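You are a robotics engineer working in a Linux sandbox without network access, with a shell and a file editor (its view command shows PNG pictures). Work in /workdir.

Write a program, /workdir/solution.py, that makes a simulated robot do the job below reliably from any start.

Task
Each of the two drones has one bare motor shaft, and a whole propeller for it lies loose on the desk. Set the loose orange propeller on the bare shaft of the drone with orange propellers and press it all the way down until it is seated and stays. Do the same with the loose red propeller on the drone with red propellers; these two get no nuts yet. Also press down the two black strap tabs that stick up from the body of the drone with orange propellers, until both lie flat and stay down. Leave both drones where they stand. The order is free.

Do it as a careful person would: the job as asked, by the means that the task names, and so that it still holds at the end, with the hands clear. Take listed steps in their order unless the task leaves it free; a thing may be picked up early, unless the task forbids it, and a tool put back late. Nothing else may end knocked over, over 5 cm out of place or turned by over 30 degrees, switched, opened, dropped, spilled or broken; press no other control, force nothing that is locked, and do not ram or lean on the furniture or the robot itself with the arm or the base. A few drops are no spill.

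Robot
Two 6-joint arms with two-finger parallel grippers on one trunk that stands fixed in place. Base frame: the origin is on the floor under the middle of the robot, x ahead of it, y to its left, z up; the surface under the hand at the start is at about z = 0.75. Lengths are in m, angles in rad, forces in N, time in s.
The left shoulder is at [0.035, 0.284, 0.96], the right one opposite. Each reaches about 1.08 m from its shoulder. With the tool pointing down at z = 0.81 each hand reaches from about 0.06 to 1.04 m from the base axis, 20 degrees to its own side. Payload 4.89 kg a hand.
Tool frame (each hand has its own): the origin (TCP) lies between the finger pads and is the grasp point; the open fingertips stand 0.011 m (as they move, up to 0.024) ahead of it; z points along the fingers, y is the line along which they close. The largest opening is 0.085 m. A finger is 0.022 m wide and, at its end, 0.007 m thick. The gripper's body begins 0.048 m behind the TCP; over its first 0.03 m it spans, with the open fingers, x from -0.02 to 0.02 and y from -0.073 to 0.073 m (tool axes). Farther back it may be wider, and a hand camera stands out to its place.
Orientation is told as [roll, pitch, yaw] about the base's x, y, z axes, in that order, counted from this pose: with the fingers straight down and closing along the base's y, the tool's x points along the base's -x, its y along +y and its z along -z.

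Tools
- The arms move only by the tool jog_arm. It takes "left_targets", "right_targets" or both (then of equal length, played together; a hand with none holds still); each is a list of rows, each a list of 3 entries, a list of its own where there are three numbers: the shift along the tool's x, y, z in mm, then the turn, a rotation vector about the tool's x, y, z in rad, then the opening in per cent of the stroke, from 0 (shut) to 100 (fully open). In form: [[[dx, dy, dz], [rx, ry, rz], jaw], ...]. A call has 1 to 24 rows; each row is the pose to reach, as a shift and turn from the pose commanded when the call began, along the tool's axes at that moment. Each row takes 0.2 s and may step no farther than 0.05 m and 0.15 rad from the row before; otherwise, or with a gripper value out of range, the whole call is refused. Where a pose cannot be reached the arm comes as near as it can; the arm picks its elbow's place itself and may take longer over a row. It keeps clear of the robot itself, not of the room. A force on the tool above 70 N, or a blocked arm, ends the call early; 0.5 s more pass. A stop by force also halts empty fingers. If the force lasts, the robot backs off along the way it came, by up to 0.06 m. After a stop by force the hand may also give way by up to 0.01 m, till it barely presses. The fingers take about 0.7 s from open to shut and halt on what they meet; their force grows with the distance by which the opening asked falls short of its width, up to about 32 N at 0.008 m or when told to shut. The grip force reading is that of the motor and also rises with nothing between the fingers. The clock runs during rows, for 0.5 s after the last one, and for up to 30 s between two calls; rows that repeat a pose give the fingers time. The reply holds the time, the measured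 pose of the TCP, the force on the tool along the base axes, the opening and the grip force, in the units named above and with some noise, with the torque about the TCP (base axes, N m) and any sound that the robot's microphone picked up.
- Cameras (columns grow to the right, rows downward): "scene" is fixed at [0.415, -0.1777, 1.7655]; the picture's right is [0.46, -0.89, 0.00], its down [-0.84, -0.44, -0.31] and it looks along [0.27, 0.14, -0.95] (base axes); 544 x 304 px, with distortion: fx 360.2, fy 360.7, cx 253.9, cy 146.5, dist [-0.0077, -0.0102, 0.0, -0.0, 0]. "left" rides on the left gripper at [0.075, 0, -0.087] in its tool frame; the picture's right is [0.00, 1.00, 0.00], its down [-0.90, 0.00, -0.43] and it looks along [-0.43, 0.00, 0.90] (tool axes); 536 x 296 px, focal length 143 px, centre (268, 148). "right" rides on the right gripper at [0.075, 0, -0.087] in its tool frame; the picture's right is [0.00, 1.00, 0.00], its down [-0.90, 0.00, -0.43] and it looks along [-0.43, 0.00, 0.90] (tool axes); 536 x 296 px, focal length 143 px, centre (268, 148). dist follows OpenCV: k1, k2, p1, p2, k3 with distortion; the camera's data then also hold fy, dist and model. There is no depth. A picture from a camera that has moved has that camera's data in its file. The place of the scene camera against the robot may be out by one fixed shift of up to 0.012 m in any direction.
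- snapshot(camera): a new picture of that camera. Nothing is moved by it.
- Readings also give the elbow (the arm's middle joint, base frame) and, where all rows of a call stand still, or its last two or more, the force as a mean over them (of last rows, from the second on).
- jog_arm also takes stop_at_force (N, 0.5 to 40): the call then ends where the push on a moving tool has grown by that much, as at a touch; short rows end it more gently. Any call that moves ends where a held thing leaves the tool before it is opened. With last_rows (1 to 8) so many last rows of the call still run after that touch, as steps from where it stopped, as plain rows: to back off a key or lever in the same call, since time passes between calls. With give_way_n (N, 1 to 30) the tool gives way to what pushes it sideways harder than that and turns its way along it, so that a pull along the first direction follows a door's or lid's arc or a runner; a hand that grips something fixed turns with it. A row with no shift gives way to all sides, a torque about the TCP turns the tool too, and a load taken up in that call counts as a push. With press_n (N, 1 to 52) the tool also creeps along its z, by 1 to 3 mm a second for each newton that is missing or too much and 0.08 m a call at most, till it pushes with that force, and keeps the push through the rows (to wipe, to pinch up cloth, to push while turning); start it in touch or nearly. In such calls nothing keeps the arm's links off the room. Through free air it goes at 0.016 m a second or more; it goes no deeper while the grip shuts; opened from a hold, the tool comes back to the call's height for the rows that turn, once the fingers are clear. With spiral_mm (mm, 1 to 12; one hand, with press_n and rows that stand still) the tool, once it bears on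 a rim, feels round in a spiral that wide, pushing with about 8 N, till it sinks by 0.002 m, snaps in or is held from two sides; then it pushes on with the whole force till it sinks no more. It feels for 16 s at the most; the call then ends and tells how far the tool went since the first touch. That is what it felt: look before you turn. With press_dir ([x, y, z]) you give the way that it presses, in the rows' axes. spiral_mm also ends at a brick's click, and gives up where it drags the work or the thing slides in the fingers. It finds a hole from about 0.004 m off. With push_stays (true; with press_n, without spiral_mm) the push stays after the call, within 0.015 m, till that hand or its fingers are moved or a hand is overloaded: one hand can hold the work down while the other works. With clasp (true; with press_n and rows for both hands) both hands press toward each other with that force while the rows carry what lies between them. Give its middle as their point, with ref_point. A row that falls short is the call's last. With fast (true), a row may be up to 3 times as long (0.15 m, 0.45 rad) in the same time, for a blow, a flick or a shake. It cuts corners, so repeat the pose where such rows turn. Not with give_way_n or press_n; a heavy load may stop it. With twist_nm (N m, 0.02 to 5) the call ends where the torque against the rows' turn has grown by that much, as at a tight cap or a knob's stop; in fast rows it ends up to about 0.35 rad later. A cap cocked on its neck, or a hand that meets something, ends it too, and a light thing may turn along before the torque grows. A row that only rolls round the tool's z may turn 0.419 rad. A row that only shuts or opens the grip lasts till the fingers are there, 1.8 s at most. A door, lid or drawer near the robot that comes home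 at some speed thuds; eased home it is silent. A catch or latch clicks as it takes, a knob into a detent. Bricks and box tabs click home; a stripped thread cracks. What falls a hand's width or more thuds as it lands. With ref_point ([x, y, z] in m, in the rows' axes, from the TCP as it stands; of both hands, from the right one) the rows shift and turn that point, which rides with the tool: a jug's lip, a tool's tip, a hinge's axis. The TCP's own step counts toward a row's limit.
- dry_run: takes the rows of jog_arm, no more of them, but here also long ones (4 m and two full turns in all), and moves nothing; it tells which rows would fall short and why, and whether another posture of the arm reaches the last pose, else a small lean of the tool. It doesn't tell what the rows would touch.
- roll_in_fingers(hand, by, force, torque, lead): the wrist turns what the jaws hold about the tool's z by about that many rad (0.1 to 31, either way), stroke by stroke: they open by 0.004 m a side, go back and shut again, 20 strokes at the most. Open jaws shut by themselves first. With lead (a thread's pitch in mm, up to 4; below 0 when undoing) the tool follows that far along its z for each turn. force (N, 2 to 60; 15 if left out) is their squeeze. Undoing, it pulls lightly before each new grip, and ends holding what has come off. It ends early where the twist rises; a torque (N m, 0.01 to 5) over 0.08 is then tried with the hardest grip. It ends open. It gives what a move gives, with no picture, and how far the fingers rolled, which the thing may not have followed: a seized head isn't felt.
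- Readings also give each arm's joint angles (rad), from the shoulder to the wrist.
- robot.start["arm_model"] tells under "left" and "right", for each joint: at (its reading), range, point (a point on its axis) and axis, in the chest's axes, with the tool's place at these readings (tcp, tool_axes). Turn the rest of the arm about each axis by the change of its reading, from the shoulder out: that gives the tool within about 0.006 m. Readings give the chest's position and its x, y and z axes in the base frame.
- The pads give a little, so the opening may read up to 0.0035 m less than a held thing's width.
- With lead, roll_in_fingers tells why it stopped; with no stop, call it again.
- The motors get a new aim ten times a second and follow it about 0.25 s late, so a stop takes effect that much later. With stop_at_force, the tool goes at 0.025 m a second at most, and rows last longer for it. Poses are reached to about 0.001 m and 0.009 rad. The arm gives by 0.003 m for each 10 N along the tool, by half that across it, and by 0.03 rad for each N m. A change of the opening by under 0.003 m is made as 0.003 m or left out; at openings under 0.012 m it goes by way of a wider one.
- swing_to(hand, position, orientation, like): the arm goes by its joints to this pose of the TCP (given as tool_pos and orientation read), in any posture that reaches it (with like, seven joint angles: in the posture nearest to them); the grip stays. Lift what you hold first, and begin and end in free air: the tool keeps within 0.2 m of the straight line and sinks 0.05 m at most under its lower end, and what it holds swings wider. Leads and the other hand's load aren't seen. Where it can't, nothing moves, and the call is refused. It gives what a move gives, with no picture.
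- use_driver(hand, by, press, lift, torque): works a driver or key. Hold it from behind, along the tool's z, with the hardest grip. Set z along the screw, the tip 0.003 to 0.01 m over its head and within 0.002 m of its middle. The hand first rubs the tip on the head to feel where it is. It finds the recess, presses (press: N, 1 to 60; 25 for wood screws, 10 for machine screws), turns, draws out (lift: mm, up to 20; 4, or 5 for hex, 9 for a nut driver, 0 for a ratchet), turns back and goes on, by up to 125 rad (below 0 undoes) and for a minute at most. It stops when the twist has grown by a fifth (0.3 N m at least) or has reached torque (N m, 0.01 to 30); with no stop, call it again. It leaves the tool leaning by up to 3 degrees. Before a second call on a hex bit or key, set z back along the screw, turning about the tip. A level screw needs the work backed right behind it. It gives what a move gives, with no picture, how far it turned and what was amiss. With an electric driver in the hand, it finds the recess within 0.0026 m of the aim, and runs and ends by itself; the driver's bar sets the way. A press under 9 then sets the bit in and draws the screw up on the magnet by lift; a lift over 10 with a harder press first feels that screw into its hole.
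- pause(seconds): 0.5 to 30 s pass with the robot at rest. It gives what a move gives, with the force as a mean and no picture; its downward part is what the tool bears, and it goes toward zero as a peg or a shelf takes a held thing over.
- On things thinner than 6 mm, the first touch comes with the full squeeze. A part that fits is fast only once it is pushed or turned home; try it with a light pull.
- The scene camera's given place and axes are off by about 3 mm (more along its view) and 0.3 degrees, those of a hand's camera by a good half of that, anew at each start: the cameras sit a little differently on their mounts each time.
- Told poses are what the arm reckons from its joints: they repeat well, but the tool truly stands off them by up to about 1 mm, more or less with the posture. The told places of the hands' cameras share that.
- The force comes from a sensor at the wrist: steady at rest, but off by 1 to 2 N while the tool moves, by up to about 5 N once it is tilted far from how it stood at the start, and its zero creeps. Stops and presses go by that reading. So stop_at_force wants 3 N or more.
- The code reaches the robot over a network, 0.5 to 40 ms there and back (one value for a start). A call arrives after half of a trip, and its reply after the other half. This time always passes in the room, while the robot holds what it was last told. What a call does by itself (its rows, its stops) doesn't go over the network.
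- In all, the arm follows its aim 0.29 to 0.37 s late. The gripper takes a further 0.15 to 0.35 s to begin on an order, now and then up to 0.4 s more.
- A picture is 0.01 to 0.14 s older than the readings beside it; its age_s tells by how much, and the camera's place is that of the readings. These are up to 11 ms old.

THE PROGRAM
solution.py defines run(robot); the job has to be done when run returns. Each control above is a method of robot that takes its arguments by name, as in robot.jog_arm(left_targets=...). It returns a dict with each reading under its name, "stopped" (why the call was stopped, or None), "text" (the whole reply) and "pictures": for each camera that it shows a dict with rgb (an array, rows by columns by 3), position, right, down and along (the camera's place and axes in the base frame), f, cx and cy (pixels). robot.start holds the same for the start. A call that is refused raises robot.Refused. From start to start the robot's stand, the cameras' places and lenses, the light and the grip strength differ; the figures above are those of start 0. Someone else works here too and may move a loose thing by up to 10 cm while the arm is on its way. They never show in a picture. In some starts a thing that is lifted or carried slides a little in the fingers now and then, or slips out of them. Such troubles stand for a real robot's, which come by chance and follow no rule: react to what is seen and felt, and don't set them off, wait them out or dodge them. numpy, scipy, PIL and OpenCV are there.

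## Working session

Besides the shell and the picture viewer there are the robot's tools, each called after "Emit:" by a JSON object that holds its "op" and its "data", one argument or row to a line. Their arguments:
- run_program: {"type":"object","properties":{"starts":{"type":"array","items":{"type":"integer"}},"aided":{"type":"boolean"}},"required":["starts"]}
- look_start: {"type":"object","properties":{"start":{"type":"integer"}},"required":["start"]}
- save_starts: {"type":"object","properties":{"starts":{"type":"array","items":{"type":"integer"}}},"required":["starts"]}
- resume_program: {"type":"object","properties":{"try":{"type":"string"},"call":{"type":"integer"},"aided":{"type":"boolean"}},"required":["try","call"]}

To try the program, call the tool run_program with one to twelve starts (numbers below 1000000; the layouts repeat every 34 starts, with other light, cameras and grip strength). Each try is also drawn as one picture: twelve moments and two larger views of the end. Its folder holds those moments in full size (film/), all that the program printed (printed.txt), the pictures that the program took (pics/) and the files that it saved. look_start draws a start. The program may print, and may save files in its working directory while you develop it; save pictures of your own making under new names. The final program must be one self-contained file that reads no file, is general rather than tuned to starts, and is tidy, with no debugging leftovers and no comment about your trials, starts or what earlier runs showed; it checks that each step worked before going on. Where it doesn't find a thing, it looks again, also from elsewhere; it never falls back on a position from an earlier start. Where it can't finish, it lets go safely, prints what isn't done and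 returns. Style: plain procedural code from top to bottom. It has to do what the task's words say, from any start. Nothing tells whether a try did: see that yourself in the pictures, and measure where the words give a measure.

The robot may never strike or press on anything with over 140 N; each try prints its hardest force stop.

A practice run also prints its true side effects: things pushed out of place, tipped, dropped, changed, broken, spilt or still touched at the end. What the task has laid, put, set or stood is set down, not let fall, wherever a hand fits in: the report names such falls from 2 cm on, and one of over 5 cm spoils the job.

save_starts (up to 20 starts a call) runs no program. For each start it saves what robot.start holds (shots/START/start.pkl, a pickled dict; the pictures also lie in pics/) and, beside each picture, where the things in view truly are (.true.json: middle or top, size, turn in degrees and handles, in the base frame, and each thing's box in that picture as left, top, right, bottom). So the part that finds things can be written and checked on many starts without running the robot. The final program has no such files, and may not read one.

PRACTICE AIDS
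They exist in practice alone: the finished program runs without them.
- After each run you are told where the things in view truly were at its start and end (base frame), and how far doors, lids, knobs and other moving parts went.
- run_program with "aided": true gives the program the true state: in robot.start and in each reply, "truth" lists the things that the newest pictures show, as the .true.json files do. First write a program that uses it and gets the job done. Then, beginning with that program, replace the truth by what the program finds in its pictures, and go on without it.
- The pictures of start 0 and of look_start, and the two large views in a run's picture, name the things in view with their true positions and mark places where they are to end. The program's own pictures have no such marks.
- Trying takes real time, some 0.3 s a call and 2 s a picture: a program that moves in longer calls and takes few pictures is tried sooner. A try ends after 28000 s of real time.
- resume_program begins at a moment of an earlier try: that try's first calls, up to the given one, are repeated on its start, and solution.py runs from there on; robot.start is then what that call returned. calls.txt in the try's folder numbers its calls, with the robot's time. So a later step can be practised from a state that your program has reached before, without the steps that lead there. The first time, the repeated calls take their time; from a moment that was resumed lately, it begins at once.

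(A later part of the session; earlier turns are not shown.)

```bash
cd /workdir; cat > dig.sh <<'E'
#!/bin/bash
# digest of a rig log
grep -E "DROP|MOVED|REAL|held|probe|by hub|blade|propeller|no hold|STOP|fingertips|press|detour" $1 | grep -v "move_by.*STOP (" | sed 's/np.float64//g; s/move_by_//' | cut -c1-190
E
chmod +x dig.sh; ./dig.sh runs/069_start1/log.txt
```

```text
  propeller orange [ 0.698 -0.332  0.756  0.     0.     0.496]
  held [1.3 1.8] 0.0136 17.8
DROP (0.002, -0.002) orange ([0.67, -0.143, 0.761], -128.0, 10, [0.745, 0.777])
  propeller orange [ 0.678 -0.132  0.765 -0.03  -0.122 -0.166]
     blade:772 z 0.900 w 0.0267  ([0.67, -0.143, 0.761], -128.0, 10, [0.745, 0.777]) 
     blade:772 z 0.812 w 0.0267  ([0.67, -0.143, 0.761], -128.0, 10, [0.745, 0.777]) 
     blade:774 z 0.782 w 0.0077  ([0.672, -0.144, 0.764], -128.0, 10, [0.748, 0.78]) MOVED 3
  blade [ 0.647 -0.169  0.763] taken 0.7823 0.0077 [-2.4 -0.1 10.2] 17.3
     blade:785 z 0.786 w 0.0267  ([0.671, -0.142, 0.761], -128.0, 9, [0.745, 0.777]) 
  propeller orange [ 0.679 -0.131  0.764 -0.013 -0.124 -0.162]
     blade:772 z 0.901 w 0.0273  ([0.671, -0.142, 0.761], -128.0, 9, [0.745, 0.777]) 
     blade:772 z 0.810 w 0.0273  ([0.671, -0.142, 0.761], -128.0, 9, [0.745, 0.777]) 
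     blade:774 z 0.782 w 0.0084  ([0.673, -0.143, 0.764], -129.0, 11, [0.748, 0.781]) 
  blade [ 0.649 -0.168  0.761] taken 0.7824 0.0084 [-2.5  0.  10. ] 17.0
     blade:785 z 0.785 w 0.0267  ([0.672, -0.141, 0.761], -128.0, 9, [0.745, 0.777]) 
  propeller orange [ 0.679 -0.131  0.764 -0.091 -0.169 -0.17 ]
     blade:772 z 0.900 w 0.0276  ([0.672, -0.141, 0.761], -128.0, 9, [0.745, 0.777]) 
     blade:772 z 0.811 w 0.0276  ([0.672, -0.141, 0.761], -128.0, 9, [0.745, 0.777]) 
     blade:774 z 0.783 w 0.0077  ([0.673, -0.143, 0.765], -130.0, 12, [0.746, 0.783]) MOVED 3
  blade [ 0.649 -0.168  0.762] taken 0.7831 0.0077 [-2.2 -0.8  9.4] 19.7
     blade:785 z 0.787 w 0.0267  ([0.672, -0.14, 0.761], -129.0, 9, [0.745, 0.777]) 
  propeller orange [ 0.68  -0.13   0.764 -0.034 -0.133 -0.182]
     blade:772 z 0.900 w 0.0276  ([0.672, -0.14, 0.761], -129.0, 9, [0.745, 0.777]) 
     blade:772 z 0.810 w 0.0276  ([0.672, -0.14, 0.761], -129.0, 9, [0.745, 0.777]) 
     blade:774 z 0.783 w 0.0077  ([0.675, -0.142, 0.766], -130.0, 13, [0.745, 0.787]) MOVED 2
  blade [ 0.649 -0.166  0.761] taken 0.7829 0.0077 [-3.1 -1.1 10.5] 23.6
     blade:785 z 0.787 w 0.0267  ([0.674, -0.141, 0.761], -128.0, 10, [0.745, 0.778]) 
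  propeller orange [ 0.682 -0.13   0.765 -0.089 -0.172 -0.18 ]
     blade:772 z 0.900 w 0.0276  ([0.674, -0.141, 0.761], -128.0, 10, [0.745, 0.778]) 
     blade:772 z 0.812 w 0.0276  ([0.674, -0.141, 0.761], -128.0, 10, [0.745, 0.778]) 
     blade:774 z 0.783 w 0.0081  ([0.674, -0.141, 0.765], -129.0, 12, [0.747, 0.783]) MOVED 2
  blade [ 0.651 -0.166  0.763] taken 0.7826 0.0081 [-3.2 -0.2  9.2] 17.9
     blade:785 z 0.786 w 0.0267  ([0.674, -0.139, 0.761], -129.0, 9, [0.745, 0.777]) 
  propeller orange [ 0.682 -0.128  0.766 -0.077 -0.17  -0.179]
     blade:772 z 0.900 w 0.0273  ([0.674, -0.139, 0.761], -129.0, 9, [0.745, 0.777]) 
     blade:772 z 0.813 w 0.0273  ([0.674, -0.139, 0.761], -129.0, 9, [0.745, 0.777]) 
     blade:774 z 0.782 w 0.0081  ([0.675, -0.14, 0.765], -130.0, 12, [0.746, 0.784]) MOVED 2
  blade [ 0.651 -0.165  0.764] taken 0.7825 0.0081 [-3.5 -0.1  9.3] 17.4
     blade:785 z 0.786 w 0.0267  ([0.675, -0.138, 0.761], -129.0, 10, [0.745, 0.778]) 
  propeller orange [ 0.682 -0.127  0.765 -0.088 -0.149 -0.187]
     blade:772 z 0.900 w 0.0276  ([0.675, -0.138, 0.761], -129.0, 10, [0.745, 0.778]) 
     blade:772 z 0.812 w 0.0276  ([0.675, -0.138, 0.761], -129.0, 10, [0.745, 0.778]) 
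     blade:774 z 0.782 w 0.0084  ([0.675, -0.139, 0.765], -130.0, 11, [0.747, 0.783]) MOVED 2
  blade [ 0.651 -0.163  0.763] taken 0.7823 0.0084 [-2.7 -0.5 10. ] 20.6
     blade:785 z 0.787 w 0.0267  ([0.674, -0.136, 0.761], -129.0, 10, [0.745, 0.777]) 
  propeller orange [ 0.682 -0.125  0.763 -0.126 -0.151 -0.185]
     blade:772 z 0.900 w 0.0273  ([0.674, -0.136, 0.761], -129.0, 10, [0.745, 0.777]) 
     blade:772 z 0.812 w 0.0273  ([0.674, -0.136, 0.761], -129.0, 10, [0.745, 0.777]) 
     blade:774 z 0.783 w 0.0081  ([0.675, -0.137, 0.765], -130.0, 12, [0.746, 0.784]) 
  blade [ 0.651 -0.161  0.763] taken 0.7827 0.0081 [-2.7 -0.3  8.9] 18.1
     blade:785 z 0.786 w 0.0267  ([0.674, -0.135, 0.761], -129.0, 10, [0.745, 0.778]) 
  propeller orange [ 0.682 -0.125  0.766 -0.044 -0.134 -0.193]
     blade:772 z 0.900 w 0.0276  ([0.674, -0.135, 0.761], -129.0, 10, [0.745, 0.778]) 
     blade:772 z 0.812 w 0.0276  ([0.674, -0.135, 0.761], -129.0, 10, [0.745, 0.778]) 
     blade:774 z 0.782 w 0.0084  ([0.675, -0.135, 0.765], -130.0, 10, [0.751, 0.779]) MOVED 2
  blade [ 0.651 -0.161  0.763] taken 0.7825 0.0084 [-2.2  0.2  8.6] 18.7
     blade:785 z 0.785 w 0.0267  ([0.674, -0.134, 0.761], -130.0, 9, [0.745, 0.777]) 
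  propeller orange [ 0.682 -0.123  0.764 -0.05  -0.182 -0.192]
     blade:772 z 0.900 w 0.0276  ([0.674, -0.134, 0.761], -130.0, 9, [0.745, 0.777]) 
     blade:772 z 0.809 w 0.0276  ([0.674, -0.134, 0.761], -130.0, 9, [0.745, 0.777]) 
     blade:774 z 0.783 w 0.0084  ([0.675, -0.135, 0.765], -130.0, 11, [0.749, 0.782]) 
  blade [ 0.651 -0.159  0.76 ] taken 0.7826 0.0084 [-4.   0.4  9.1] 18.3
     blade:785 z 0.785 w 0.0267  ([0.674, -0.133, 0.761], -130.0, 9, [0.745, 0.777]) 
  propeller orange [ 0.682 -0.123  0.765 -0.095 -0.176 -0.199]
     blade:772 z 0.900 w 0.0273  ([0.674, -0.133, 0.761], -130.0, 9, [0.745, 0.777]) 
     blade:772 z 0.812 w 0.0273  ([0.674, -0.133, 0.761], -130.0, 9, [0.745, 0.777]) 
     blade:774 z 0.783 w 0.0077  ([0.675, -0.134, 0.765], -131.0, 11, [0.746, 0.783]) 
  blade [ 0.65  -0.159  0.763] taken 0.7827 0.0077 [-3.2 -1.1  9. ] 17.9
     blade:785 z 0.786 w 0.0267  ([0.674, -0.132, 0.761], -130.0, 10, [0.745, 0.777]) 
  propeller orange [ 0.682 -0.122  0.766 -0.059 -0.143 -0.205]
     blade:772 z 0.900 w 0.0273  ([0.674, -0.132, 0.761], -130.0, 10, [0.745, 0.777]) 
     blade:772 z 0.812 w 0.0273  ([0.674, -0.132, 0.761], -130.0, 10, [0.745, 0.777]) 
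     blade:774 z 0.783 w 0.0077  ([0.675, -0.133, 0.765], -131.0, 12, [0.746, 0.784]) 
  blade [ 0.651 -0.158  0.764] taken 0.7826 0.0077 [-3.6  1.4  9.4] 16.6
     blade:785 z 0.785 w 0.0267  ([0.675, -0.131, 0.761], -130.0, 10, [0.745, 0.777]) 
  propeller orange [ 0.683 -0.12   0.765 -0.03  -0.149 -0.208]
     blade:772 z 0.900 w 0.0273  ([0.675, -0.131, 0.761], -130.0, 10, [0.745, 0.777]) 
     blade:772 z 0.811 w 0.0273  ([0.675, -0.131, 0.761], -130.0, 10, [0.745, 0.777]) 
     blade:774 z 0.782 w 0.0077  ([0.675, -0.132, 0.765], -131.0, 12, [0.746, 0.783]) 
  blade [ 0.651 -0.156  0.761] taken 0.7825 0.0077 [-2.6 -0.5  8.3] 17.5
     blade:785 z 0.786 w 0.0267  ([0.674, -0.129, 0.761], -131.0, 10, [0.745, 0.777]) 
  propeller orange [ 0.682 -0.119  0.767 -0.073 -0.208 -0.23 ]
     blade:772 z 0.900 w 0.0273  ([0.674, -0.129, 0.761], -131.0, 10, [0.745, 0.777]) 
     blade:772 z 0.812 w 0.0273  ([0.674, -0.129, 0.761], -131.0, 10, [0.745, 0.777]) 
     blade:774 z 0.782 w 0.0077  ([0.675, -0.13, 0.764], -131.0, 10, [0.749, 0.779]) 
  blade [ 0.649 -0.154  0.763] taken 0.7821 0.0077 [-2.4 -0.8  8.2] 14.9
     blade:785 z 0.785 w 0.0267  ([0.674, -0.128, 0.761], -131.0, 10, [0.744, 0.778]) 
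  propeller orange [ 0.683 -0.117  0.765 -0.099 -0.175 -0.219]
     blade:772 z 0.900 w 0.0276  ([0.674, -0.128, 0.761], -131.0, 10, [0.744, 0.778]) 
     blade:772 z 0.811 w 0.0276  ([0.674, -0.128, 0.761], -131.0, 10, [0.744, 0.778]) 
     blade:774 z 0.783 w 0.0077  ([0.676, -0.129, 0.765], -132.0, 12, [0.746, 0.784]) 
  blade [ 0.651 -0.153  0.763] taken 0.7827 0.0077 [-2.4 -1.   8.9] 17.2
     blade:785 z 0.786 w 0.0267  ([0.674, -0.126, 0.761], -132.0, 10, [0.744, 0.778]) 
  propeller orange [ 0.683 -0.115  0.764 -0.065 -0.153 -0.237]
     blade:772 z 0.900 w 0.0273  ([0.674, -0.126, 0.761], -132.0, 10, [0.744, 0.778]) 
     blade:772 z 0.810 w 0.0273  ([0.674, -0.126, 0.761], -132.0, 10, [0.744, 0.778]) 
     blade:774 z 0.783 w 0.0077  ([0.676, -0.127, 0.765], -133.0, 14, [0.744, 0.787]) 
  blade [ 0.651 -0.15   0.761] taken 0.783 0.0077 [-2.6 -0.5  8.3] 18.9
     blade:785 z 0.785 w 0.0267  ([0.674, -0.123, 0.761], -133.0, 10, [0.744, 0.778]) 
  propeller orange [ 0.683 -0.112  0.766 -0.104 -0.177 -0.251]
     blade:772 z 0.900 w 0.0273  ([0.674, -0.123, 0.761], -133.0, 10, [0.744, 0.778]) 
     blade:772 z 0.813 w 0.0273  ([0.674, -0.123, 0.761], -133.0, 10, [0.744, 0.778]) 
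     blade:774 z 0.783 w 0.0077  ([0.675, -0.124, 0.765], -133.0, 13, [0.745, 0.785]) 
  blade [ 0.65  -0.147  0.763] taken 0.7826 0.0077 [-2.8 -0.6  7.7] 17.3
     blade:785 z 0.786 w 0.0267  ([0.673, -0.122, 0.761], -132.0, 10, [0.744, 0.778]) 
  propeller orange [ 0.682 -0.111  0.767 -0.089 -0.207 -0.244]
     blade:772 z 0.901 w 0.0273  ([0.673, -0.122, 0.761], -132.0, 10, [0.744, 0.778]) 
     blade:772 z 0.811 w 0.0267  ([0.673, -0.122, 0.761], -132.0, 10, [0.744, 0.778]) 
     blade:774 z 0.782 w 0.0077  ([0.675, -0.123, 0.765], -134.0, 12, [0.745, 0.784]) 
  blade [ 0.649 -0.146  0.763] taken 0.7821 0.0077 [-3.2 -1.1  7.8] 15.7
     blade:785 z 0.785 w 0.0267  ([0.674, -0.121, 0.761], -133.0, 10, [0.744, 0.778]) 
  propeller orange [ 0.683 -0.11   0.765 -0.106 -0.16  -0.252]
     blade:772 z 0.901 w 0.0273  ([0.674, -0.121, 0.761], -133.0, 10, [0.744, 0.778]) 
     blade:772 z 0.812 w 0.0273  ([0.674, -0.121, 0.761], -133.0, 10, [0.744, 0.778]) 
     blade:774 z 0.783 w 0.0077  ([0.676, -0.122, 0.765], -134.0, 12, [0.746, 0.784]) MOVED 2
  blade [ 0.65  -0.145  0.763] taken 0.7826 0.0077 [-3.1  0.7  8.5] 15.0
     blade:785 z 0.786 w 0.0267  ([0.675, -0.119, 0.761], -134.0, 10, [0.744, 0.778]) 
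  propeller orange [ 0.683 -0.11   0.767 -0.099 -0.158 -0.274]
     blade:772 z 0.900 w 0.0276  ([0.675, -0.119, 0.761], -134.0, 10, [0.744, 0.778]) 
     blade:772 z 0.813 w 0.0276  ([0.675, -0.119, 0.761], -134.0, 10, [0.744, 0.778]) 
     blade:774 z 0.783 w 0.0068  ([0.676, -0.121, 0.765], -135.0, 14, [0.743, 0.787]) MOVED 2
  blade [ 0.649 -0.143  0.765] taken 0.7833 0.0068 [-3.4 -1.   8.8] 20.7
     blade:785 z 0.787 w 0.0267  ([0.675, -0.118, 0.761], -134.0, 10, [0.744, 0.778]) 
  propeller orange [ 0.684 -0.108  0.767 -0.125 -0.182 -0.274]
     blade:772 z 0.901 w 0.0273  ([0.675, -0.118, 0.761], -134.0, 10, [0.744, 0.778]) 
     blade:772 z 0.814 w 0.0273  ([0.675, -0.118, 0.761], -134.0, 10, [0.744, 0.778]) 
     blade:774 z 0.783 w 0.0077  ([0.675, -0.118, 0.765], -133.0, 11, [0.748, 0.781]) 
  blade [ 0.649 -0.142  0.765] taken 0.7828 0.0077 [-3.4 -0.7  8.2] 17.3
     blade:785 z 0.787 w 0.0267  ([0.675, -0.116, 0.761], -132.0, 10, [0.744, 0.778]) 
  propeller orange [ 0.683 -0.105  0.764 -0.131 -0.208 -0.242]
     blade:772 z 0.900 w 0.0276  ([0.675, -0.116, 0.761], -132.0, 10, [0.744, 0.778]) 
     blade:772 z 0.810 w 0.0276  ([0.675, -0.116, 0.761], -132.0, 10, [0.744, 0.778]) 
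     blade:774 z 0.783 w 0.0077  ([0.676, -0.117, 0.765], -133.0, 12, [0.747, 0.784]) 
  blade [ 0.65  -0.14   0.761] taken 0.7829 0.0077 [-4.8 -1.4 10.1] 22.1
     blade:785 z 0.788 w 0.0267  ([0.675, -0.115, 0.761], -132.0, 10, [0.744, 0.778]) 
     blade:786 z 0.895 w 0.0267  ([0.675, -0.115, 0.761], -132.0, 10, [0.744, 0.778]) 
  propeller orange [ 0.684 -0.104  0.765 -0.103 -0.19  -0.238]
     blade:772 z 0.900 w 0.0267  ([0.675, -0.115, 0.761], -132.0, 10, [0.744, 0.778]) 
     blade:772 z 0.811 w 0.0267  ([0.675, -0.115, 0.761], -132.0, 10, [0.744, 0.778]) 
     blade:774 z 0.783 w 0.0081  ([0.677, -0.116, 0.766], -134.0, 13, [0.746, 0.785]) MOVED 2
  blade [ 0.651 -0.139  0.762] taken 0.7826 0.0081 [-4.1 -1.5  8.6] 17.5
     blade:785 z 0.786 w 0.0267  ([0.675, -0.113, 0.761], -132.0, 10, [0.744, 0.778]) 
  propeller orange [ 0.684 -0.102  0.766 -0.086 -0.193 -0.227]
     blade:772 z 0.901 w 0.0276  ([0.675, -0.113, 0.761], -132.0, 10, [0.744, 0.778]) 
     blade:772 z 0.812 w 0.0276  ([0.675, -0.113, 0.761], -132.0, 10, [0.744, 0.778]) 
     blade:774 z 0.783 w 0.0077  ([0.677, -0.114, 0.765], -132.0, 12, [0.747, 0.784]) MOVED 2
  blade [ 0.652 -0.137  0.763] taken 0.7828 0.0077 [-5.7 -1.2  9.4] 20.4
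     blade:785 z 0.787 w 0.0267  ([0.676, -0.112, 0.761], -131.0, 10, [0.744, 0.778]) 
  propeller orange [ 0.684 -0.1    0.763 -0.139 -0.232 -0.224]
  by hub 2.66 -1 0.003 True floor 0.7606 0.0136 17.8 [ 0.8 -2.7 -1.1]
  propeller orange [ 0.695 -0.332  0.756  0.     0.     1.88 ]
  held [0.6 1.3] 0.0136 17.7
DROP (0.013, 0.006) orange ([0.676, -0.091, 0.768], 144.0, 29, [0.729, 0.806])
  propeller orange [ 0.686 -0.101  0.773 -0.578  0.089  0.332]
  by hub 2.17 1 0.004 False floor 0.7766 0.0084 0.0 [ 0.6 -1.9 -0.2]
  by hub failed 2.17 1 0.004 0.7770481194891102 
  propeller orange [ 0.692 -0.097  0.77  -0.507  0.128  0.484]
  by hub 2.32 1 0.007 False floor 0.7773 0.0068 0.1 [ 1.1 -1.  -0.9]
  by hub failed 2.32 1 0.007 0.779570198943725 
  propeller orange [ 0.692 -0.097  0.77  -0.54   0.128  0.535]
  by hub 2.37 1 0.005 False floor 0.7768 0.0068 0.1 [ 0.6 -1.9 -0.6]
  by hub failed 2.37 1 0.005 0.7782828032400608 
  DRONE MOVED [0.005 0.001 0.004]
  propeller red [0.719 0.428 0.756 0.    0.    0.813]
  held [0.8 2.4] 0.0136 17.9
DROP (-0.002, -0.004) red ([0.689, 0.235, 0.759], -55.0, 0, [0.755, 0.763])
  propeller red [ 0.687  0.245  0.763 -0.061 -0.194 -0.67 ]
  by hub -2.5 1 0.01 True floor 0.7552 0.0133 17.8 [ 2.  -0.1 -0.2]
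  propeller red [0.721 0.429 0.756 0.    0.    1.446]
  held [0.4 1.7] 0.0136 17.9
DROP (0.001, 0.003) red ([0.693, 0.229, 0.761], -46.0, 7, [0.75, 0.771])
  propeller red [ 0.69   0.239  0.762  0.058 -0.114 -0.504]
  by hub -2.34 1 0.008 True floor 0.7585 0.0124 30.6 [ 1.9 -0.1 -0.4]
  propeller red [0.721 0.429 0.756 0.    0.    1.573]
  held [0.8 1.5] 0.0136 17.7
DROP (0.01, 0.003) red ([0.707, 0.225, 0.77], -53.0, 29, [0.731, 0.809])
  propeller red [ 0.706  0.235  0.775  0.33  -0.225 -0.714]
     blade:772 z 0.900 w 0.0273  ([0.707, 0.225, 0.77], -53.0, 29, [0.731, 0.809]) 
     blade:772 z 0.808 w 0.0273  ([0.707, 0.225, 0.77], -53.0, 29, [0.731, 0.809]) 
     blade:774 z 0.779 w 0.0124  ([0.707, 0.225, 0.77], -53.0, 29, [0.731, 0.809]) 
  blade [0.663 0.222 0.76 ] taken 0.7789 0.0124 [ 0.9 -1.2  3.5] 20.3
     blade:783 z 0.790 w 0.0124  ([0.688, 0.232, 0.782], -53.0, 26, [0.747, 0.817]) 
     blade:783 z 0.837 w 0.0124  ([0.689, 0.233, 0.828], -53.0, 26, [0.793, 0.863]) 
     blade:783 z 0.837 w 0.0124  ([0.71, 0.35, 0.829], -53.0, 27, [0.793, 0.864]) 
     blade:783 z 0.836 w 0.0124  ([0.721, 0.418, 0.828], -53.0, 26, [0.793, 0.863]) 
     blade:783 z 0.775 w 0.0124  ([0.721, 0.419, 0.767], -53.0, 27, [0.732, 0.802]) 
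     blade:785 z 0.775 w 0.0267  ([0.721, 0.421, 0.754], -57.0, 0, [0.75, 0.758]) 
  propeller red [0.721 0.433 0.756 0.    0.    1.396]
  held [0.6 1.6] 0.0136 18.6
  STOP stopped in row 6 (left hand): the held thing left the tool; the commanded pose is now the measured one [0.7104 0.2404 0.8356] 0.017
REAL SLIP
DROP (0.013, -0.001) red ([0.695, 0.216, 0.759], -48.0, 11, [0.74, 0.777])
  propeller red [ 0.693  0.227  0.76   0.124 -0.154 -0.519]
  by hub -2.35 1 0.005 True floor 0.7580 0.0127 16.3 [ 1.5 -0.3  0.3]
  by hub failed -2.35 1 0.005 0.7620284176451894 stopped in row 2 (left hand): the force on the too
  propeller red [ 0.698  0.228  0.754 -0.588 -0.051 -0.659]
  by hub -2.49 1 0.006 True floor 0.7609 0.0077 0.1 [ 1.3 -0.3  3. ]
  by hub failed -2.49 1 0.006 0.763089247005104 
  propeller red [ 0.702  0.229  0.761  0.594  0.144 -0.739]
  by hub -2.57 1 0.007 True floor 0.7608 0.0071 0.0 [ 1.9 -0.6  1.5]
  by hub failed -2.57 1 0.007 0.7636283150891638 
  propeller red [ 0.704  0.228  0.759  0.667  0.19  -0.643]
     blade:772 z 0.899 w 0.0267  ([0.704, 0.218, 0.759], -52.0, 12, [0.739, 0.779]) 
     blade:772 z 0.804 w 0.0267  ([0.704, 0.218, 0.759], -52.0, 12, [0.739, 0.779]) 
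     blade:774 z 0.781 w 0.0068  ([0.703, 0.218, 0.762], -54.0, 8, [0.748, 0.776]) 
     blade:774 z 0.781 w 0.0068  ([0.703, 0.219, 0.762], -54.0, 8, [0.748, 0.776]) 
  blade [0.66  0.21  0.755] taken 0.7811 0.0068 [ 0.3 -1.4  6.2] 9.5
     blade:785 z 0.785 w 0.0267  ([0.7, 0.22, 0.759], -57.0, 12, [0.739, 0.779]) 
  propeller red [ 0.702  0.23   0.759  0.622  0.177 -0.763]
  by hub -2.6 1 0.007 True floor 0.7595 0.0127 17.5 [ 2.1 -1.4  0.9]
  by hub failed -2.6 1 0.007 0.763047970679676 stopped in row 3 (left hand): the held thing left 
  propeller red [ 0.701  0.232  0.759  0.638  0.144 -0.791]
  by hub 2.61 -1 0.005 True floor 0.7577 0.0133 17.0 [ 3.1 -2.5  1.9]
  propeller red [0.717 0.43  0.756 0.    0.    1.328]
  held [1.3 2. ] 0.0136 18.0
  STOP stopped in row 5 (left hand): the held thing left the tool; the commanded pose is now the measured one [0.7249 0.4344 0.8364] 0.0105
  propeller red [0.725 0.434 0.756 0.    0.    1.313]
  held [0.2 1.8] 0.0136 17.7
  probe left depth 5.1 False [ 0.07 -0.2 ] False
  probe left depth 4.8 False [ 0.12 -0.08] False
  probe left depth 4.6 False [-0.47 -0.25] False
  probe left depth 11.1 True [0.01 0.23] False
  press 20 corner -17.7 True 0.0136
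```

```bash
cd /workdir && cat > dig.sh <<'E'
#!/bin/bash
# digest of a rig log
grep -E "DROP|MOVED|REAL|by hub|  blade \[|propeller|no hold|STOP|fingertips|press|detour" $1 | grep -v "^  held" | sed 's/np.float64//g; s/move_by_//; s/, \[[0-9.]*, [0-9.]*\])//; s/stopped in row//; s/; the commanded pose is now the measured one//' | cut -c1-130
E
./dig.sh runs/069_start2/log.txt | head -150
```

```text
  propeller orange [ 0.748 -0.383  0.756  0.     0.     0.515]
DROP (0.011, 0.001) orange ([0.723, -0.187, 0.766], -98.0, 12
  propeller orange [ 0.723 -0.172  0.766 -0.236 -0.029  0.367]
     hub:750 z 0.787 w 0.0205 STOP ([0.723, -0.188, 0.765], -98.0, 9 
  STOP  3 (right hand): the held thing left the tool [ 0.7191 -0.1675  0.7907] 0.0104
     hub:753 z 0.791 w 0.0104 STOP ([0.729, -0.189, 0.766], -95.0, 12 MOVED 4
  by hub 2.2 1 0.008 True floor 0.7617 0.0076 0.3 [ 1.6 -1.4  2.3]
  by hub failed 2.2 1 0.008 0.7648884180089502 
  DRONE MOVED [-0.     0.001  0.054]
  propeller orange [ 0.728 -0.175  0.765 -0.256  0.04   0.397]
     hub:750 z 0.788 w 0.0209 STOP ([0.729, -0.191, 0.766], -95.0, 10 
  STOP  4 (right hand): the held thing left the tool [ 0.7241 -0.1692  0.791 ] 0.0104
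     hub:753 z 0.791 w 0.0104 STOP ([0.733, -0.191, 0.767], -94.0, 12 
  by hub 2.23 1 0.007 True floor 0.7621 0.0079 0.0 [ 0.7 -2.   1.1]
  by hub failed 2.23 1 0.007 0.7655346953623573 
  propeller orange [ 0.732 -0.177  0.765 -0.28   0.08   0.423]
     hub:750 z 0.788 w 0.0205 STOP ([0.733, -0.192, 0.767], -94.0, 10 
  STOP  4 (right hand): the held thing left the tool [ 0.7277 -0.171   0.7905] 0.0108
     hub:753 z 0.790 w 0.0108 STOP ([0.737, -0.195, 0.767], -94.0, 13 MOVED 2
  by hub 2.26 1 0.005 True floor 0.7627 0.0079 0.1 [ 1.5 -2.2  1.5]
  by hub failed 2.26 1 0.005 0.7650282311795485 
  propeller orange [ 0.735 -0.181  0.765 -0.201 -0.014  0.438]
     blade:773 z 0.779 w 0.0274 STOP ([0.736, -0.195, 0.767], -94.0, 13 
  blade [ 0.695 -0.154  0.759] taken 0.7831 0.0065 [-3.3 -0.6  8.3] 21.2
     blade:783 z 0.784 w 0.0061 STOP ([0.734, -0.198, 0.771], -86.0, 32 MOVED 2
  propeller orange [ 0.735 -0.182  0.765 -0.266 -0.005  0.497]
     hub:750 z 0.790 w 0.0209 STOP ([0.738, -0.196, 0.767], -90.0, 13 
  by hub 2.33 1 0.004 True floor 0.7643 0.0076 0.0 [ 1.  -2.2  1.6]
  by hub failed 2.33 1 0.004 0.7665152400032778 
  propeller orange [ 0.736 -0.182  0.766 -0.192 -0.007  0.511]
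     hub:750 z 0.789 w 0.0209 STOP ([0.739, -0.196, 0.767], -90.0, 12 
  by hub 2.35 1 0.004 True floor 0.7639 0.0079 0.0 [ 1.8 -2.5  3. ]
  by hub failed 2.35 1 0.004 0.7659347419411215 
  propeller orange [ 0.737 -0.182  0.765 -0.141 -0.016  0.497]
     hub:750 z 0.790 w 0.0209 STOP ([0.739, -0.197, 0.767], -91.0, 12 
  by hub 2.33 1 0.003 True floor 0.7641 0.0065 0.3 [ 0.5 -2.2  4.3]
  by hub failed 2.33 1 0.003 0.7660284176451894 
  propeller orange [ 0.739 -0.183  0.763 -0.172 -0.009  0.466]
     blade:773 z 0.779 w 0.0277 STOP ([0.74, -0.197, 0.767], -92.0, 13 
  blade [ 0.699 -0.157  0.758] taken 0.7829 0.0076 [-5.1 -1.   8.8] 16.4
     blade:783 z 0.784 w 0.0072 STOP ([0.739, -0.199, 0.771], -84.0, 30 
  propeller orange [ 0.738 -0.183  0.766 -0.258  0.014  0.529]
     hub:750 z 0.790 w 0.0205 STOP ([0.741, -0.197, 0.767], -88.0, 12 
  by hub 2.36 1 0.005 True floor 0.7641 0.0065 0.1 [ 1.4 -1.8  2. ]
  by hub failed 2.36 1 0.005 0.7662150905890854 
  propeller orange [ 0.74  -0.182  0.765 -0.263  0.001  0.488]
     hub:750 z 0.790 w 0.0209 STOP ([0.742, -0.196, 0.767], -90.0, 12 
  by hub 2.32 1 0.004 True floor 0.7650 0.0076 0.0 [ 0.8 -2.4  1.2]
  by hub failed 2.32 1 0.004 0.7667612180574898 
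  propeller orange [ 0.741 -0.181  0.766 -0.277  0.001  0.459]
     hub:750 z 0.789 w 0.0209 STOP ([0.743, -0.196, 0.767], -92.0, 11 
  STOP  2 (right hand): the held thing left the tool [ 0.738  -0.1752  0.7918] 0.0083
     hub:753 z 0.792 w 0.0083 STOP ([0.745, -0.196, 0.767], -93.0, 12 MOVED 2
  by hub 2.29 1 0.005 True floor 0.7638 0.0083 0.2 [ 1.8 -1.3  1.7]
  by hub failed 2.29 1 0.005 0.7661700862526625  2 (right hand): the held thing left
  propeller orange [ 0.744 -0.181  0.766 -0.24  -0.011  0.438]
     blade:773 z 0.779 w 0.0274 STOP ([0.745, -0.196, 0.767], -93.0, 12 
  blade [ 0.704 -0.154  0.759] taken 0.7793 0.0144 [-0.9 -0.3  2.7] 30.9
     blade:783 z 0.778 w 0.0144 STOP ([0.75, -0.398, 0.766], -93.0, 11 
  propeller orange [ 0.749 -0.384  0.756  0.     0.     0.444]
DROP (0.008, 0.006) orange ([0.741, -0.196, 0.766], -85.0, 12
  propeller orange [ 0.737 -0.181  0.765 -0.255 -0.003  0.579]
     hub:750 z 0.788 w 0.0205 STOP ([0.741, -0.196, 0.766], -85.0, 12 
  STOP  2 (right hand): the held thing left the tool [ 0.733  -0.176   0.7911] 0.0079
     hub:753 z 0.791 w 0.0079 STOP ([0.745, -0.198, 0.767], -84.0, 12 
  by hub 2.41 1 0.012 True floor 0.7627 0.0079 0.0 [ 1.1 -2.6  1.5]
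  by hub failed 2.41 1 0.012 0.765502070834062  2 (right hand): the held thing left
  propeller orange [ 0.741 -0.184  0.766 -0.27   0.023  0.581]
     hub:750 z 0.787 w 0.0205 STOP ([0.746, -0.198, 0.766], -84.0, 9 
  by hub 2.42 1 0.008 True floor 0.7617 0.013 43.9 [ 1.2 -2.4  0.7]
     hub:756 z 0.802 w 0.0122 STOP ([0.747, -0.201, 0.773], -84.0, 26 
  by hub failed 2.42 1 0.008 0.7766962498348083  2 (right hand): the force on the to
     hub:760 z 0.810 w 0.0209  ([0.753, -0.2, 0.804], -84.0, 50 MOVED 8
     hub:760 z 0.883 w 0.0205  ([0.731, -0.244, 0.825], -71.0, 86 MOVED 10
  DRONE MOVED [-0.016  0.002 -0.125]
  propeller orange [ 0.713 -0.245  0.763  0.373 -0.059 -0.773]
     hub:750 z 0.788 w 0.0202 STOP ([0.726, -0.255, 0.761], -43.0, 158 
  by hub -2.08 -1 0.025 False floor 0.7626 0.0137 18.2 [ 0.1 -1.1  0.9]
     hub:757 z 0.789 w 0.0137 STOP ([0.759, -0.393, 0.761], -46.0, 169 
  propeller orange [ 0.745 -0.383  0.756  0.     0.     1.275]
DROP (0.018, -0.001) orange ([0.722, -0.171, 0.763], -101.0, 171
  propeller orange [ 0.723 -0.157  0.761 -0.165  0.196  0.343]
     hub:750 z 0.785 w 0.0202 STOP ([0.723, -0.172, 0.763], -101.0, 171 
  by hub 2.18 1 0.005 True floor 0.7598 0.0133 16.5 [ 1.3 -2.9  0.3]
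     hub:757 z 0.784 w 0.0133 STOP ([0.747, -0.399, 0.76], -101.0, 176 
  propeller orange [ 0.747 -0.385  0.756  0.     0.     0.344]
DROP (0.008, 0.0) orange ([0.715, -0.179, 0.759], -105.0, 180
  propeller orange [ 0.717 -0.164  0.761 -0.099  0.054  0.25 ]
     hub:750 z 0.783 w 0.0205 STOP ([0.715, -0.179, 0.759], -105.0, 180 
  by hub 2.08 1 0.01 True floor 0.7579 0.0133 16.6 [ 1.6 -2.5  3.6]
     hub:757 z 0.784 w 0.0130 STOP ([0.746, -0.399, 0.757], -103.0, 180 
  propeller orange [ 0.747 -0.384  0.756  0.     0.     0.304]
  press 20 corner -15.9 False 0.0133
  press 30 corner -17.7 False 0.0137
  propeller orange [ 0.746 -0.204  0.781 -0.152 -0.055  0.291]
  fingertips [0.0019 0.0012 0.    ] 0.7885 0.0104
  press 20 corner -10.6 False 0.0133
  press 30 corner -9.9 False 0.0068
  STOP  4 (right hand): the held thing left the tool [ 0.7444 -0.2039  0.8438] 0.0076
  propeller orange [ 0.74  -0.201  0.789 -0.114  0.011  0.358]
  fingertips [0.0022 0.0008 0.    ] 0.7887 0.0079
  press 20 corner -9.8 False 0.0086
  press 30 corner -10.0 False 0.0094
  propeller orange [ 0.739 -0.201  0.79  -0.153  0.061  0.275]
  fingertips [0.0015 0.0005 0.    ] 0.7888 0.0076
  press 20 corner -9.8 False 0.0079
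  press 30 corner -10.0 False 0.0086
  DRONE MOVED [-0.02   0.002 -0.049]
  propeller red [0.768 0.378 0.756 0.    0.    0.807]
DROP (0.016, 0.004) red ([0.722, 0.159, 0.76], -39.0, 6
  propeller red [ 0.719  0.171  0.762 -0.106 -0.147 -0.379]
     blade:773 z 0.799 w 0.0274 STOP ([0.722, 0.159, 0.76], -40.0, 6 
     blade:774 z 0.799 w 0.0068  ([0.721, 0.158, 0.761], -38.0, 7 MOVED 9
  blade [0.712 0.218 0.756] taken 0.799 0.0 [-0.2  0.4  0.3] 35.0
     blade:783 z 0.774 w 0.0000 STOP ([0.721, 0.158, 0.761], -38.0, 7 
  DRONE MOVED [0.001 0.003 0.087]
  propeller red [ 0.716  0.168  0.754 -0.519 -0.002 -0.339]
     blade:772 z 0.799 w 0.0277 STOP ([0.721, 0.158, 0.76], -38.0, 6 
  propeller red [ 0.717  0.17   0.761 -0.031 -0.082 -0.358]
     blade:773 z 0.800 w 0.0274 STOP ([0.721, 0.158, 0.76], -39.0, 6 
     blade:774 z 0.800 w 0.0068  ([0.72, 0.156, 0.761], -31.0, 7 MOVED 9
     blade:774 z 0.800 w 0.0000  ([0.719, 0.155, 0.761], -30.0, 8 MOVED 3
  blade [0.71  0.217 0.759] taken 0.7999 0.0 [0.4 0.6 1.9] 35.5
     blade:783 z 0.812 w 0.0000  ([0.719, 0.155, 0.761], -30.0, 8 MOVED 2
     blade:783 z 0.774 w 0.0000 STOP ([0.719, 0.155, 0.761], -30.0, 8 
  DRONE MOVED [0.002 0.006 0.14 ]
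  propeller red [ 0.712  0.165  0.758 -0.138 -0.154 -0.181]
     blade:773 z 0.799 w 0.0277 STOP ([0.719, 0.155, 0.761], -30.0, 7 
     blade:774 z 0.800 w 0.0072  ([0.716, 0.152, 0.761], -24.0, 8 MOVED 9
     blade:774 z 0.799 w 0.0000  ([0.713, 0.151, 0.761], -23.0, 8 MOVED 4
  blade [0.697 0.21  0.749] taken 0.7995 0.0 [0.9 1.  2.7] 31.0
     blade:783 z 0.774 w 0.0000 STOP ([0.713, 0.151, 0.761], -23.0, 8 
  DRONE MOVED [-0.003  0.001  0.106]
  propeller red [ 0.705  0.161  0.759  0.002 -0.09  -0.063]
     blade:773 z 0.799 w 0.0277 STOP ([0.713, 0.151, 0.761], -23.0, 7 
     blade:774 z 0.800 w 0.0076  ([0.71, 0.148, 0.761], -20.0, 8 MOVED 9
  blade [0.684 0.204 0.757] taken 0.799 0.0 [0.3 0.4 0.4] 35.1
     blade:783 z 0.774 w 0.0000 STOP ([0.709, 0.148, 0.761], -19.0, 8 
  DRONE MOVED [-0.001  0.003  0.065]
  propeller red [ 0.701  0.157  0.761  0.17  -0.041 -0.024]
     blade:773 z 0.800 w 0.0274 STOP ([0.71, 0.148, 0.761], -19.0, 8 
     blade:774 z 0.800 w 0.0065  ([0.706, 0.144, 0.761], -16.0, 8 MOVED 9
     blade:774 z 0.800 w 0.0000  ([0.704, 0.142, 0.761], -13.0, 8 MOVED 4
  blade [0.678 0.198 0.767] taken 0.7997 0.0 [0.1 1.  2.5] 35.4
  DRONE MOVED [-0.005  0.004  0.121]
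  propeller red [ 0.694  0.15   0.758 -0.034 -0.152  0.084]
     blade:773 z 0.800 w 0.0266 STOP ([0.704, 0.142, 0.761], -13.0, 8 
     blade:774 z 0.800 w 0.0061  ([0.704, 0.141, 0.761], -12.0, 8 MOVED 4
  blade [0.667 0.189 0.752] taken 0.7997 0.0 [-0.2  1.1  0.7] 34.5
     blade:783 z 0.774 w 0.0000 STOP ([0.704, 0.141, 0.761], -12.0, 8 
```

```bash
cd /workdir && ./dig.sh runs/069_start52/log.txt | head -150
```

```text
  propeller orange [ 0.752 -0.379  0.756  0.     0.     0.496]
DROP (0.003, 0.002) orange ([0.726, -0.195, 0.783], -103.0, 26
  propeller orange [ 0.732 -0.182  0.774 -0.537 -0.012  0.27 ]
     blade:773 z 0.778 w 0.0276 STOP ([0.725, -0.196, 0.781], -104.0, 24 
  blade [ 0.697 -0.153  0.756] taken 0.7821 0.0079 [-1.9 -1.5  8.9] 30.4
     blade:783 z 0.783 w 0.0072 STOP ([0.728, -0.196, 0.769], -91.0, 31 MOVED 4
  propeller orange [ 0.733 -0.18   0.761 -0.179 -0.032  0.439]
     blade:773 z 0.779 w 0.0271 STOP ([0.729, -0.195, 0.768], -94.0, 14 
  blade [ 0.694 -0.153  0.755] taken 0.7818 0.0084 [-1.9 -0.7  7. ] 19.6
     blade:783 z 0.783 w 0.0072 STOP ([0.73, -0.194, 0.769], -85.0, 31 MOVED 4
  DRONE MOVED [ 0.002  0.005 -0.004]
  propeller orange [ 0.733 -0.177  0.765 -0.362 -0.056  0.507]
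     hub:750 z 0.788 w 0.0204 STOP ([0.732, -0.192, 0.766], -88.0, 11 
  by hub 2.34 1 0.003 True floor 0.7625 0.0072 0.1 [-2.2 -0.8  1.6]
  by hub failed 2.34 1 0.003 0.7651285388475226 
  propeller orange [ 0.737 -0.175  0.76   0.031 -0.09   0.515]
     blade:773 z 0.778 w 0.0276 STOP ([0.734, -0.191, 0.766], -91.0, 11 
  blade [ 0.696 -0.151  0.757] taken 0.7833 0.0067 [-4.3 -2.  10.9] 26.5
     blade:783 z 0.784 w 0.0060 STOP ([0.734, -0.193, 0.768], -85.0, 30 MOVED 3
  propeller orange [ 0.74  -0.173  0.76  -0.062 -0.109  0.504]
     hub:750 z 0.788 w 0.0204 STOP ([0.737, -0.19, 0.766], -91.0, 11 
  by hub 2.34 1 0.002 True floor 0.7629 0.0048 1.1 [-2.1 -1.9  1.1]
  by hub failed 2.34 1 0.002 0.7655020334202058 
  propeller orange [ 0.742 -0.173  0.761 -0.131 -0.052  0.445]
     blade:773 z 0.778 w 0.0271 STOP ([0.739, -0.188, 0.766], -94.0, 11 
  blade [ 0.702 -0.146  0.755] taken 0.7822 0.0084 [-2.4 -0.8  9. ] 17.2
     blade:783 z 0.783 w 0.0067 STOP ([0.737, -0.188, 0.769], -85.0, 31 MOVED 3
  propeller orange [ 0.74  -0.17   0.761 -0.075 -0.068  0.554]
     hub:750 z 0.788 w 0.0209 STOP ([0.738, -0.186, 0.765], -88.0, 10 
  STOP  5 (right hand): the held thing left the tool [ 0.7326 -0.1647  0.7892] 0.0125
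     hub:753 z 0.789 w 0.0125 STOP ([0.739, -0.186, 0.765], -86.0, 10 
  STOP  2 (right hand): the held thing left the tool [ 0.7326 -0.1648  0.7905] 0.0065
     hub:753 z 0.790 w 0.0065 STOP ([0.741, -0.185, 0.765], -89.0, 10 
  by hub 2.39 1 0.006 True floor 0.7623 0.0065 0.9 [-2.4 -1.8  0.3]
  by hub failed 2.39 1 0.006 0.7649612551992047  2 (right hand): the held thing left
  propeller orange [ 0.743 -0.17   0.763 -0.053 -0.1    0.533]
     blade:773 z 0.778 w 0.0271 STOP ([0.741, -0.185, 0.765], -89.0, 10 
  blade [ 0.701 -0.147  0.757] taken 0.7827 0.0077 [-5.1 -0.8 11.1] 25.6
     blade:783 z 0.783 w 0.0067 STOP ([0.74, -0.186, 0.769], -80.0, 31 
     blade:785 z 0.784 w 0.0269  ([0.741, -0.184, 0.765], -84.0, 10 MOVED 2
  propeller orange [ 0.742 -0.169  0.762 -0.082 -0.103  0.614]
     hub:750 z 0.787 w 0.0204 STOP ([0.742, -0.185, 0.765], -84.0, 8 
  by hub 2.45 1 0.006 True floor 0.7619 0.0077 0.8 [-3.9 -1.3  1.7]
  by hub failed 2.45 1 0.006 0.7646348909929063 
  propeller orange [ 0.743 -0.17   0.764 -0.268 -0.042  0.562]
     hub:750 z 0.786 w 0.0199 STOP ([0.743, -0.186, 0.765], -87.0, 7 
  STOP  3 (right hand): the held thing left the tool [ 0.735  -0.1639  0.7891] 0.0043
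     hub:753 z 0.789 w 0.0043 STOP ([0.747, -0.189, 0.766], -89.0, 10 MOVED 3
  by hub 2.4 1 0.005 True floor 0.7608 0.0067 0.0 [-2.2 -1.4  0.1]
  by hub failed 2.4 1 0.005 0.7632832251571848 
  propeller orange [ 0.748 -0.173  0.76  -0.18  -0.009  0.538]
     hub:750 z 0.787 w 0.0199 STOP ([0.747, -0.189, 0.765], -88.0, 7 
     hub:753 z 0.790 w 0.0077  ([0.75, -0.192, 0.765], -90.0, 10 MOVED 4
  by hub 2.37 1 0.002 True floor 0.7615 0.0077 0.4 [-2.8 -1.2  1.6]
  by hub failed 2.37 1 0.002 0.7640483427025175 
  propeller orange [ 0.752 -0.175  0.761 -0.277  0.     0.511]
     blade:773 z 0.778 w 0.0276 STOP ([0.75, -0.191, 0.766], -90.0, 11 
  blade [ 0.711 -0.151  0.754] taken 0.783 0.0079 [-3.3 -0.5  7.9] 16.9
     blade:783 z 0.786 w 0.0065 STOP ([0.75, -0.193, 0.768], -84.0, 29 MOVED 2
  propeller orange [ 0.752 -0.176  0.763 -0.364 -0.02   0.531]
     hub:750 z 0.786 w 0.0209 STOP ([0.752, -0.192, 0.765], -86.0, 7 
  STOP  5 (right hand): the held thing left the tool [ 0.7445 -0.1702  0.7874] 0.0163
     hub:753 z 0.787 w 0.0163 STOP ([0.753, -0.193, 0.766], -85.0, 11 
  by hub 2.37 1 0.003 True floor 0.7607 0.0125 19.8 [-2.2 -1.9 -0.5]
     hub:756 z 0.791 w 0.0077 STOP ([0.751, -0.195, 0.766], -84.0, 11 
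  by hub failed 2.37 1 0.003 0.7654027910459311  4 (right hand): the held thing left
  propeller orange [ 0.752 -0.18   0.762 -0.165 -0.038  0.615]
     hub:750 z 0.787 w 0.0199 STOP ([0.752, -0.196, 0.765], -83.0, 7 
  STOP  5 (right hand): the held thing left the tool [ 0.7436 -0.1741  0.7893] 0.0125
     hub:753 z 0.789 w 0.0125 STOP ([0.753, -0.195, 0.766], -79.0, 11 
  by hub 2.45 1 0.002 True floor 0.7619 0.0125 19.0 [-1.  -1.6  0.3]
     hub:756 z 0.793 w 0.0084 STOP ([0.751, -0.196, 0.766], -79.0, 11 
  by hub failed 2.45 1 0.002 0.7674216807795375  3 (right hand): the held thing left
  propeller orange [ 0.751 -0.181  0.763 -0.108 -0.087  0.693]
     hub:750 z 0.787 w 0.0199 STOP ([0.751, -0.196, 0.765], -79.0, 7 
  by hub 2.53 1 0.005 True floor 0.7612 0.0127 17.4 [-2.2 -1.3 -0.1]
     hub:756 z 0.793 w 0.0036 STOP ([0.75, -0.201, 0.766], -74.0, 12 
  by hub failed 2.53 1 0.005 0.7671281192998657  4 (right hand): the held thing left
  propeller orange [ 0.749 -0.188  0.763 -0.103 -0.083  0.778]
     blade:773 z 0.778 w 0.0271 STOP ([0.75, -0.201, 0.767], -74.0, 12 
  blade [ 0.761 -0.234  0.769] taken 0.7789 0.0132 [-1.7 -1.5  2.9] 22.4
     blade:783 z 0.790 w 0.0055 STOP ([0.719, -0.208, 0.759], -32.0, 1 
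  propeller orange [ 0.709 -0.199  0.758 -0.111  0.117 -0.579]
     hub:750 z 0.780 w 0.0204 STOP ([0.718, -0.21, 0.759], -32.0, 1 
  by hub -1.89 -1 0.031 True floor 0.7549 0.0132 17.7 [-0.5  1.1 -0.7]
     hub:757 z 0.779 w 0.0132 STOP ([0.764, -0.39, 0.757], -31.0, 0 
  propeller orange [ 0.753 -0.382  0.756  0.     0.     1.523]
DROP (-0.011, 0.006) orange ([0.737, -0.205, 0.759], -88.0, 0
  propeller orange [ 0.74  -0.189  0.757  0.111  0.034  0.553]
     hub:750 z 0.782 w 0.0209 STOP ([0.738, -0.205, 0.759], -87.0, 0 
  by hub 2.39 1 0.004 True floor 0.7567 0.0132 18.6 [-2.6 -1.4  0.4]
     hub:757 z 0.782 w 0.0132 STOP ([0.754, -0.396, 0.757], -87.0, 0 
  propeller orange [ 0.756 -0.38   0.756  0.     0.     0.552]
DROP (-0.01, 0.003) orange ([0.73, -0.21, 0.759], -88.0, 0
  propeller orange [ 0.732 -0.195  0.759  0.055  0.024  0.56 ]
     hub:750 z 0.782 w 0.0209 STOP ([0.73, -0.21, 0.759], -87.0, 0 
  by hub 2.39 1 0.007 True floor 0.7564 0.0132 17.3 [-1.8 -1.9 -0.2]
     hub:757 z 0.782 w 0.0132 STOP ([0.754, -0.396, 0.757], -86.0, 0 
  propeller orange [ 0.757 -0.38   0.756  0.     0.     0.577]
DROP (0.019, -0.005) orange ([0.766, -0.177, 0.787], -90.0, 33
  propeller orange [ 0.768 -0.164  0.78  -0.661 -0.033  0.511]
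     blade:773 z 0.778 w 0.0276 STOP ([0.766, -0.177, 0.787], -90.0, 33 
  blade [ 0.727 -0.145  0.763] taken 0.7789 0.0156 [-1.2 -1.9  2.9] 27.9
     blade:783 z 0.777 w 0.0156 STOP ([0.75, -0.391, 0.786], -91.0, 33 
  propeller orange [ 0.755 -0.383  0.756  0.     0.     0.54 ]
  press 20 corner -15.8 True 0.0137
  propeller red [0.768 0.38  0.756 0.    0.    0.8  ]
DROP (-0.0, -0.006) red ([0.737, 0.179, 0.76], -53.0, 17
  propeller red [ 0.736  0.19   0.764  0.103 -0.065 -0.664]
     hub:750 z 0.788 w 0.0209 STOP ([0.738, 0.179, 0.763], -55.0, 11 
  STOP  5 (left hand): the held thing left the tool [0.7309 0.1856 0.7906] 0.0072
     hub:753 z 0.791 w 0.0072 STOP ([0.741, 0.179, 0.76], -58.0, 17 
  by hub -2.5 1 0.005 True floor 0.7622 0.0072 0.8 [-0.2  0.   1.7]
  by hub failed -2.5 1 0.005 0.7650157629498129  5 (left hand): the held thing left 
  propeller red [ 0.742  0.191  0.764  0.19  -0.019 -0.751]
     blade:773 z 0.779 w 0.0276 STOP ([0.741, 0.179, 0.76], -58.0, 17 
  blade [0.696 0.178 0.761] taken 0.7791 0.0127 [-0.6 -0.1  2.5] 23.4
  propeller red [0.768 0.382 0.756 0.    0.    1.359]
DROP (0.003, 0.002) red ([0.746, 0.18, 0.764], -46.0, 11
  propeller red [ 0.744  0.193  0.771  0.217 -0.293 -0.499]
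  blade [0.741 0.239 0.781] taken 0.7883 0.0125 [ 0.3 -0.2  0.7] 18.9
     blade:783 z 0.775 w 0.0043 STOP ([0.764, 0.363, 0.782], -69.0, 62 
  propeller red [0.748 0.371 0.756 0.    0.    1.294]
DROP (-0.003, -0.003) red ([0.731, 0.182, 0.759], -52.0, 0
  propeller red [ 0.729  0.194  0.763  0.059 -0.066 -0.604]
     hub:750 z 0.782 w 0.0204 STOP ([0.732, 0.183, 0.759], -50.0, 0 
  by hub -2.44 1 0.009 True floor 0.7565 0.0127 17.3 [ 0.1  0.2 -0.4]
     hub:757 z 0.780 w 0.0127 STOP ([0.77, 0.369, 0.754], -51.0, 1 
  propeller red [0.769 0.381 0.756 0.    0.    1.498]
DROP (0.004, -0.004) red ([0.732, 0.175, 0.759], -51.0, 0
  propeller red [ 0.731  0.186  0.762 -0.117  0.054 -0.599]
     hub:750 z 0.781 w 0.0204 STOP ([0.733, 0.176, 0.759], -50.0, 3 
  by hub -2.43 1 0.01 True floor 0.7556 0.0132 18.6 [ 0.  -0.1 -0.3]
     hub:757 z 0.778 w 0.0132 STOP ([0.771, 0.37, 0.754], -50.0, 0 
  propeller red [0.769 0.381 0.756 0.    0.    1.523]
  press 20 corner -17.7 True 0.0137
```

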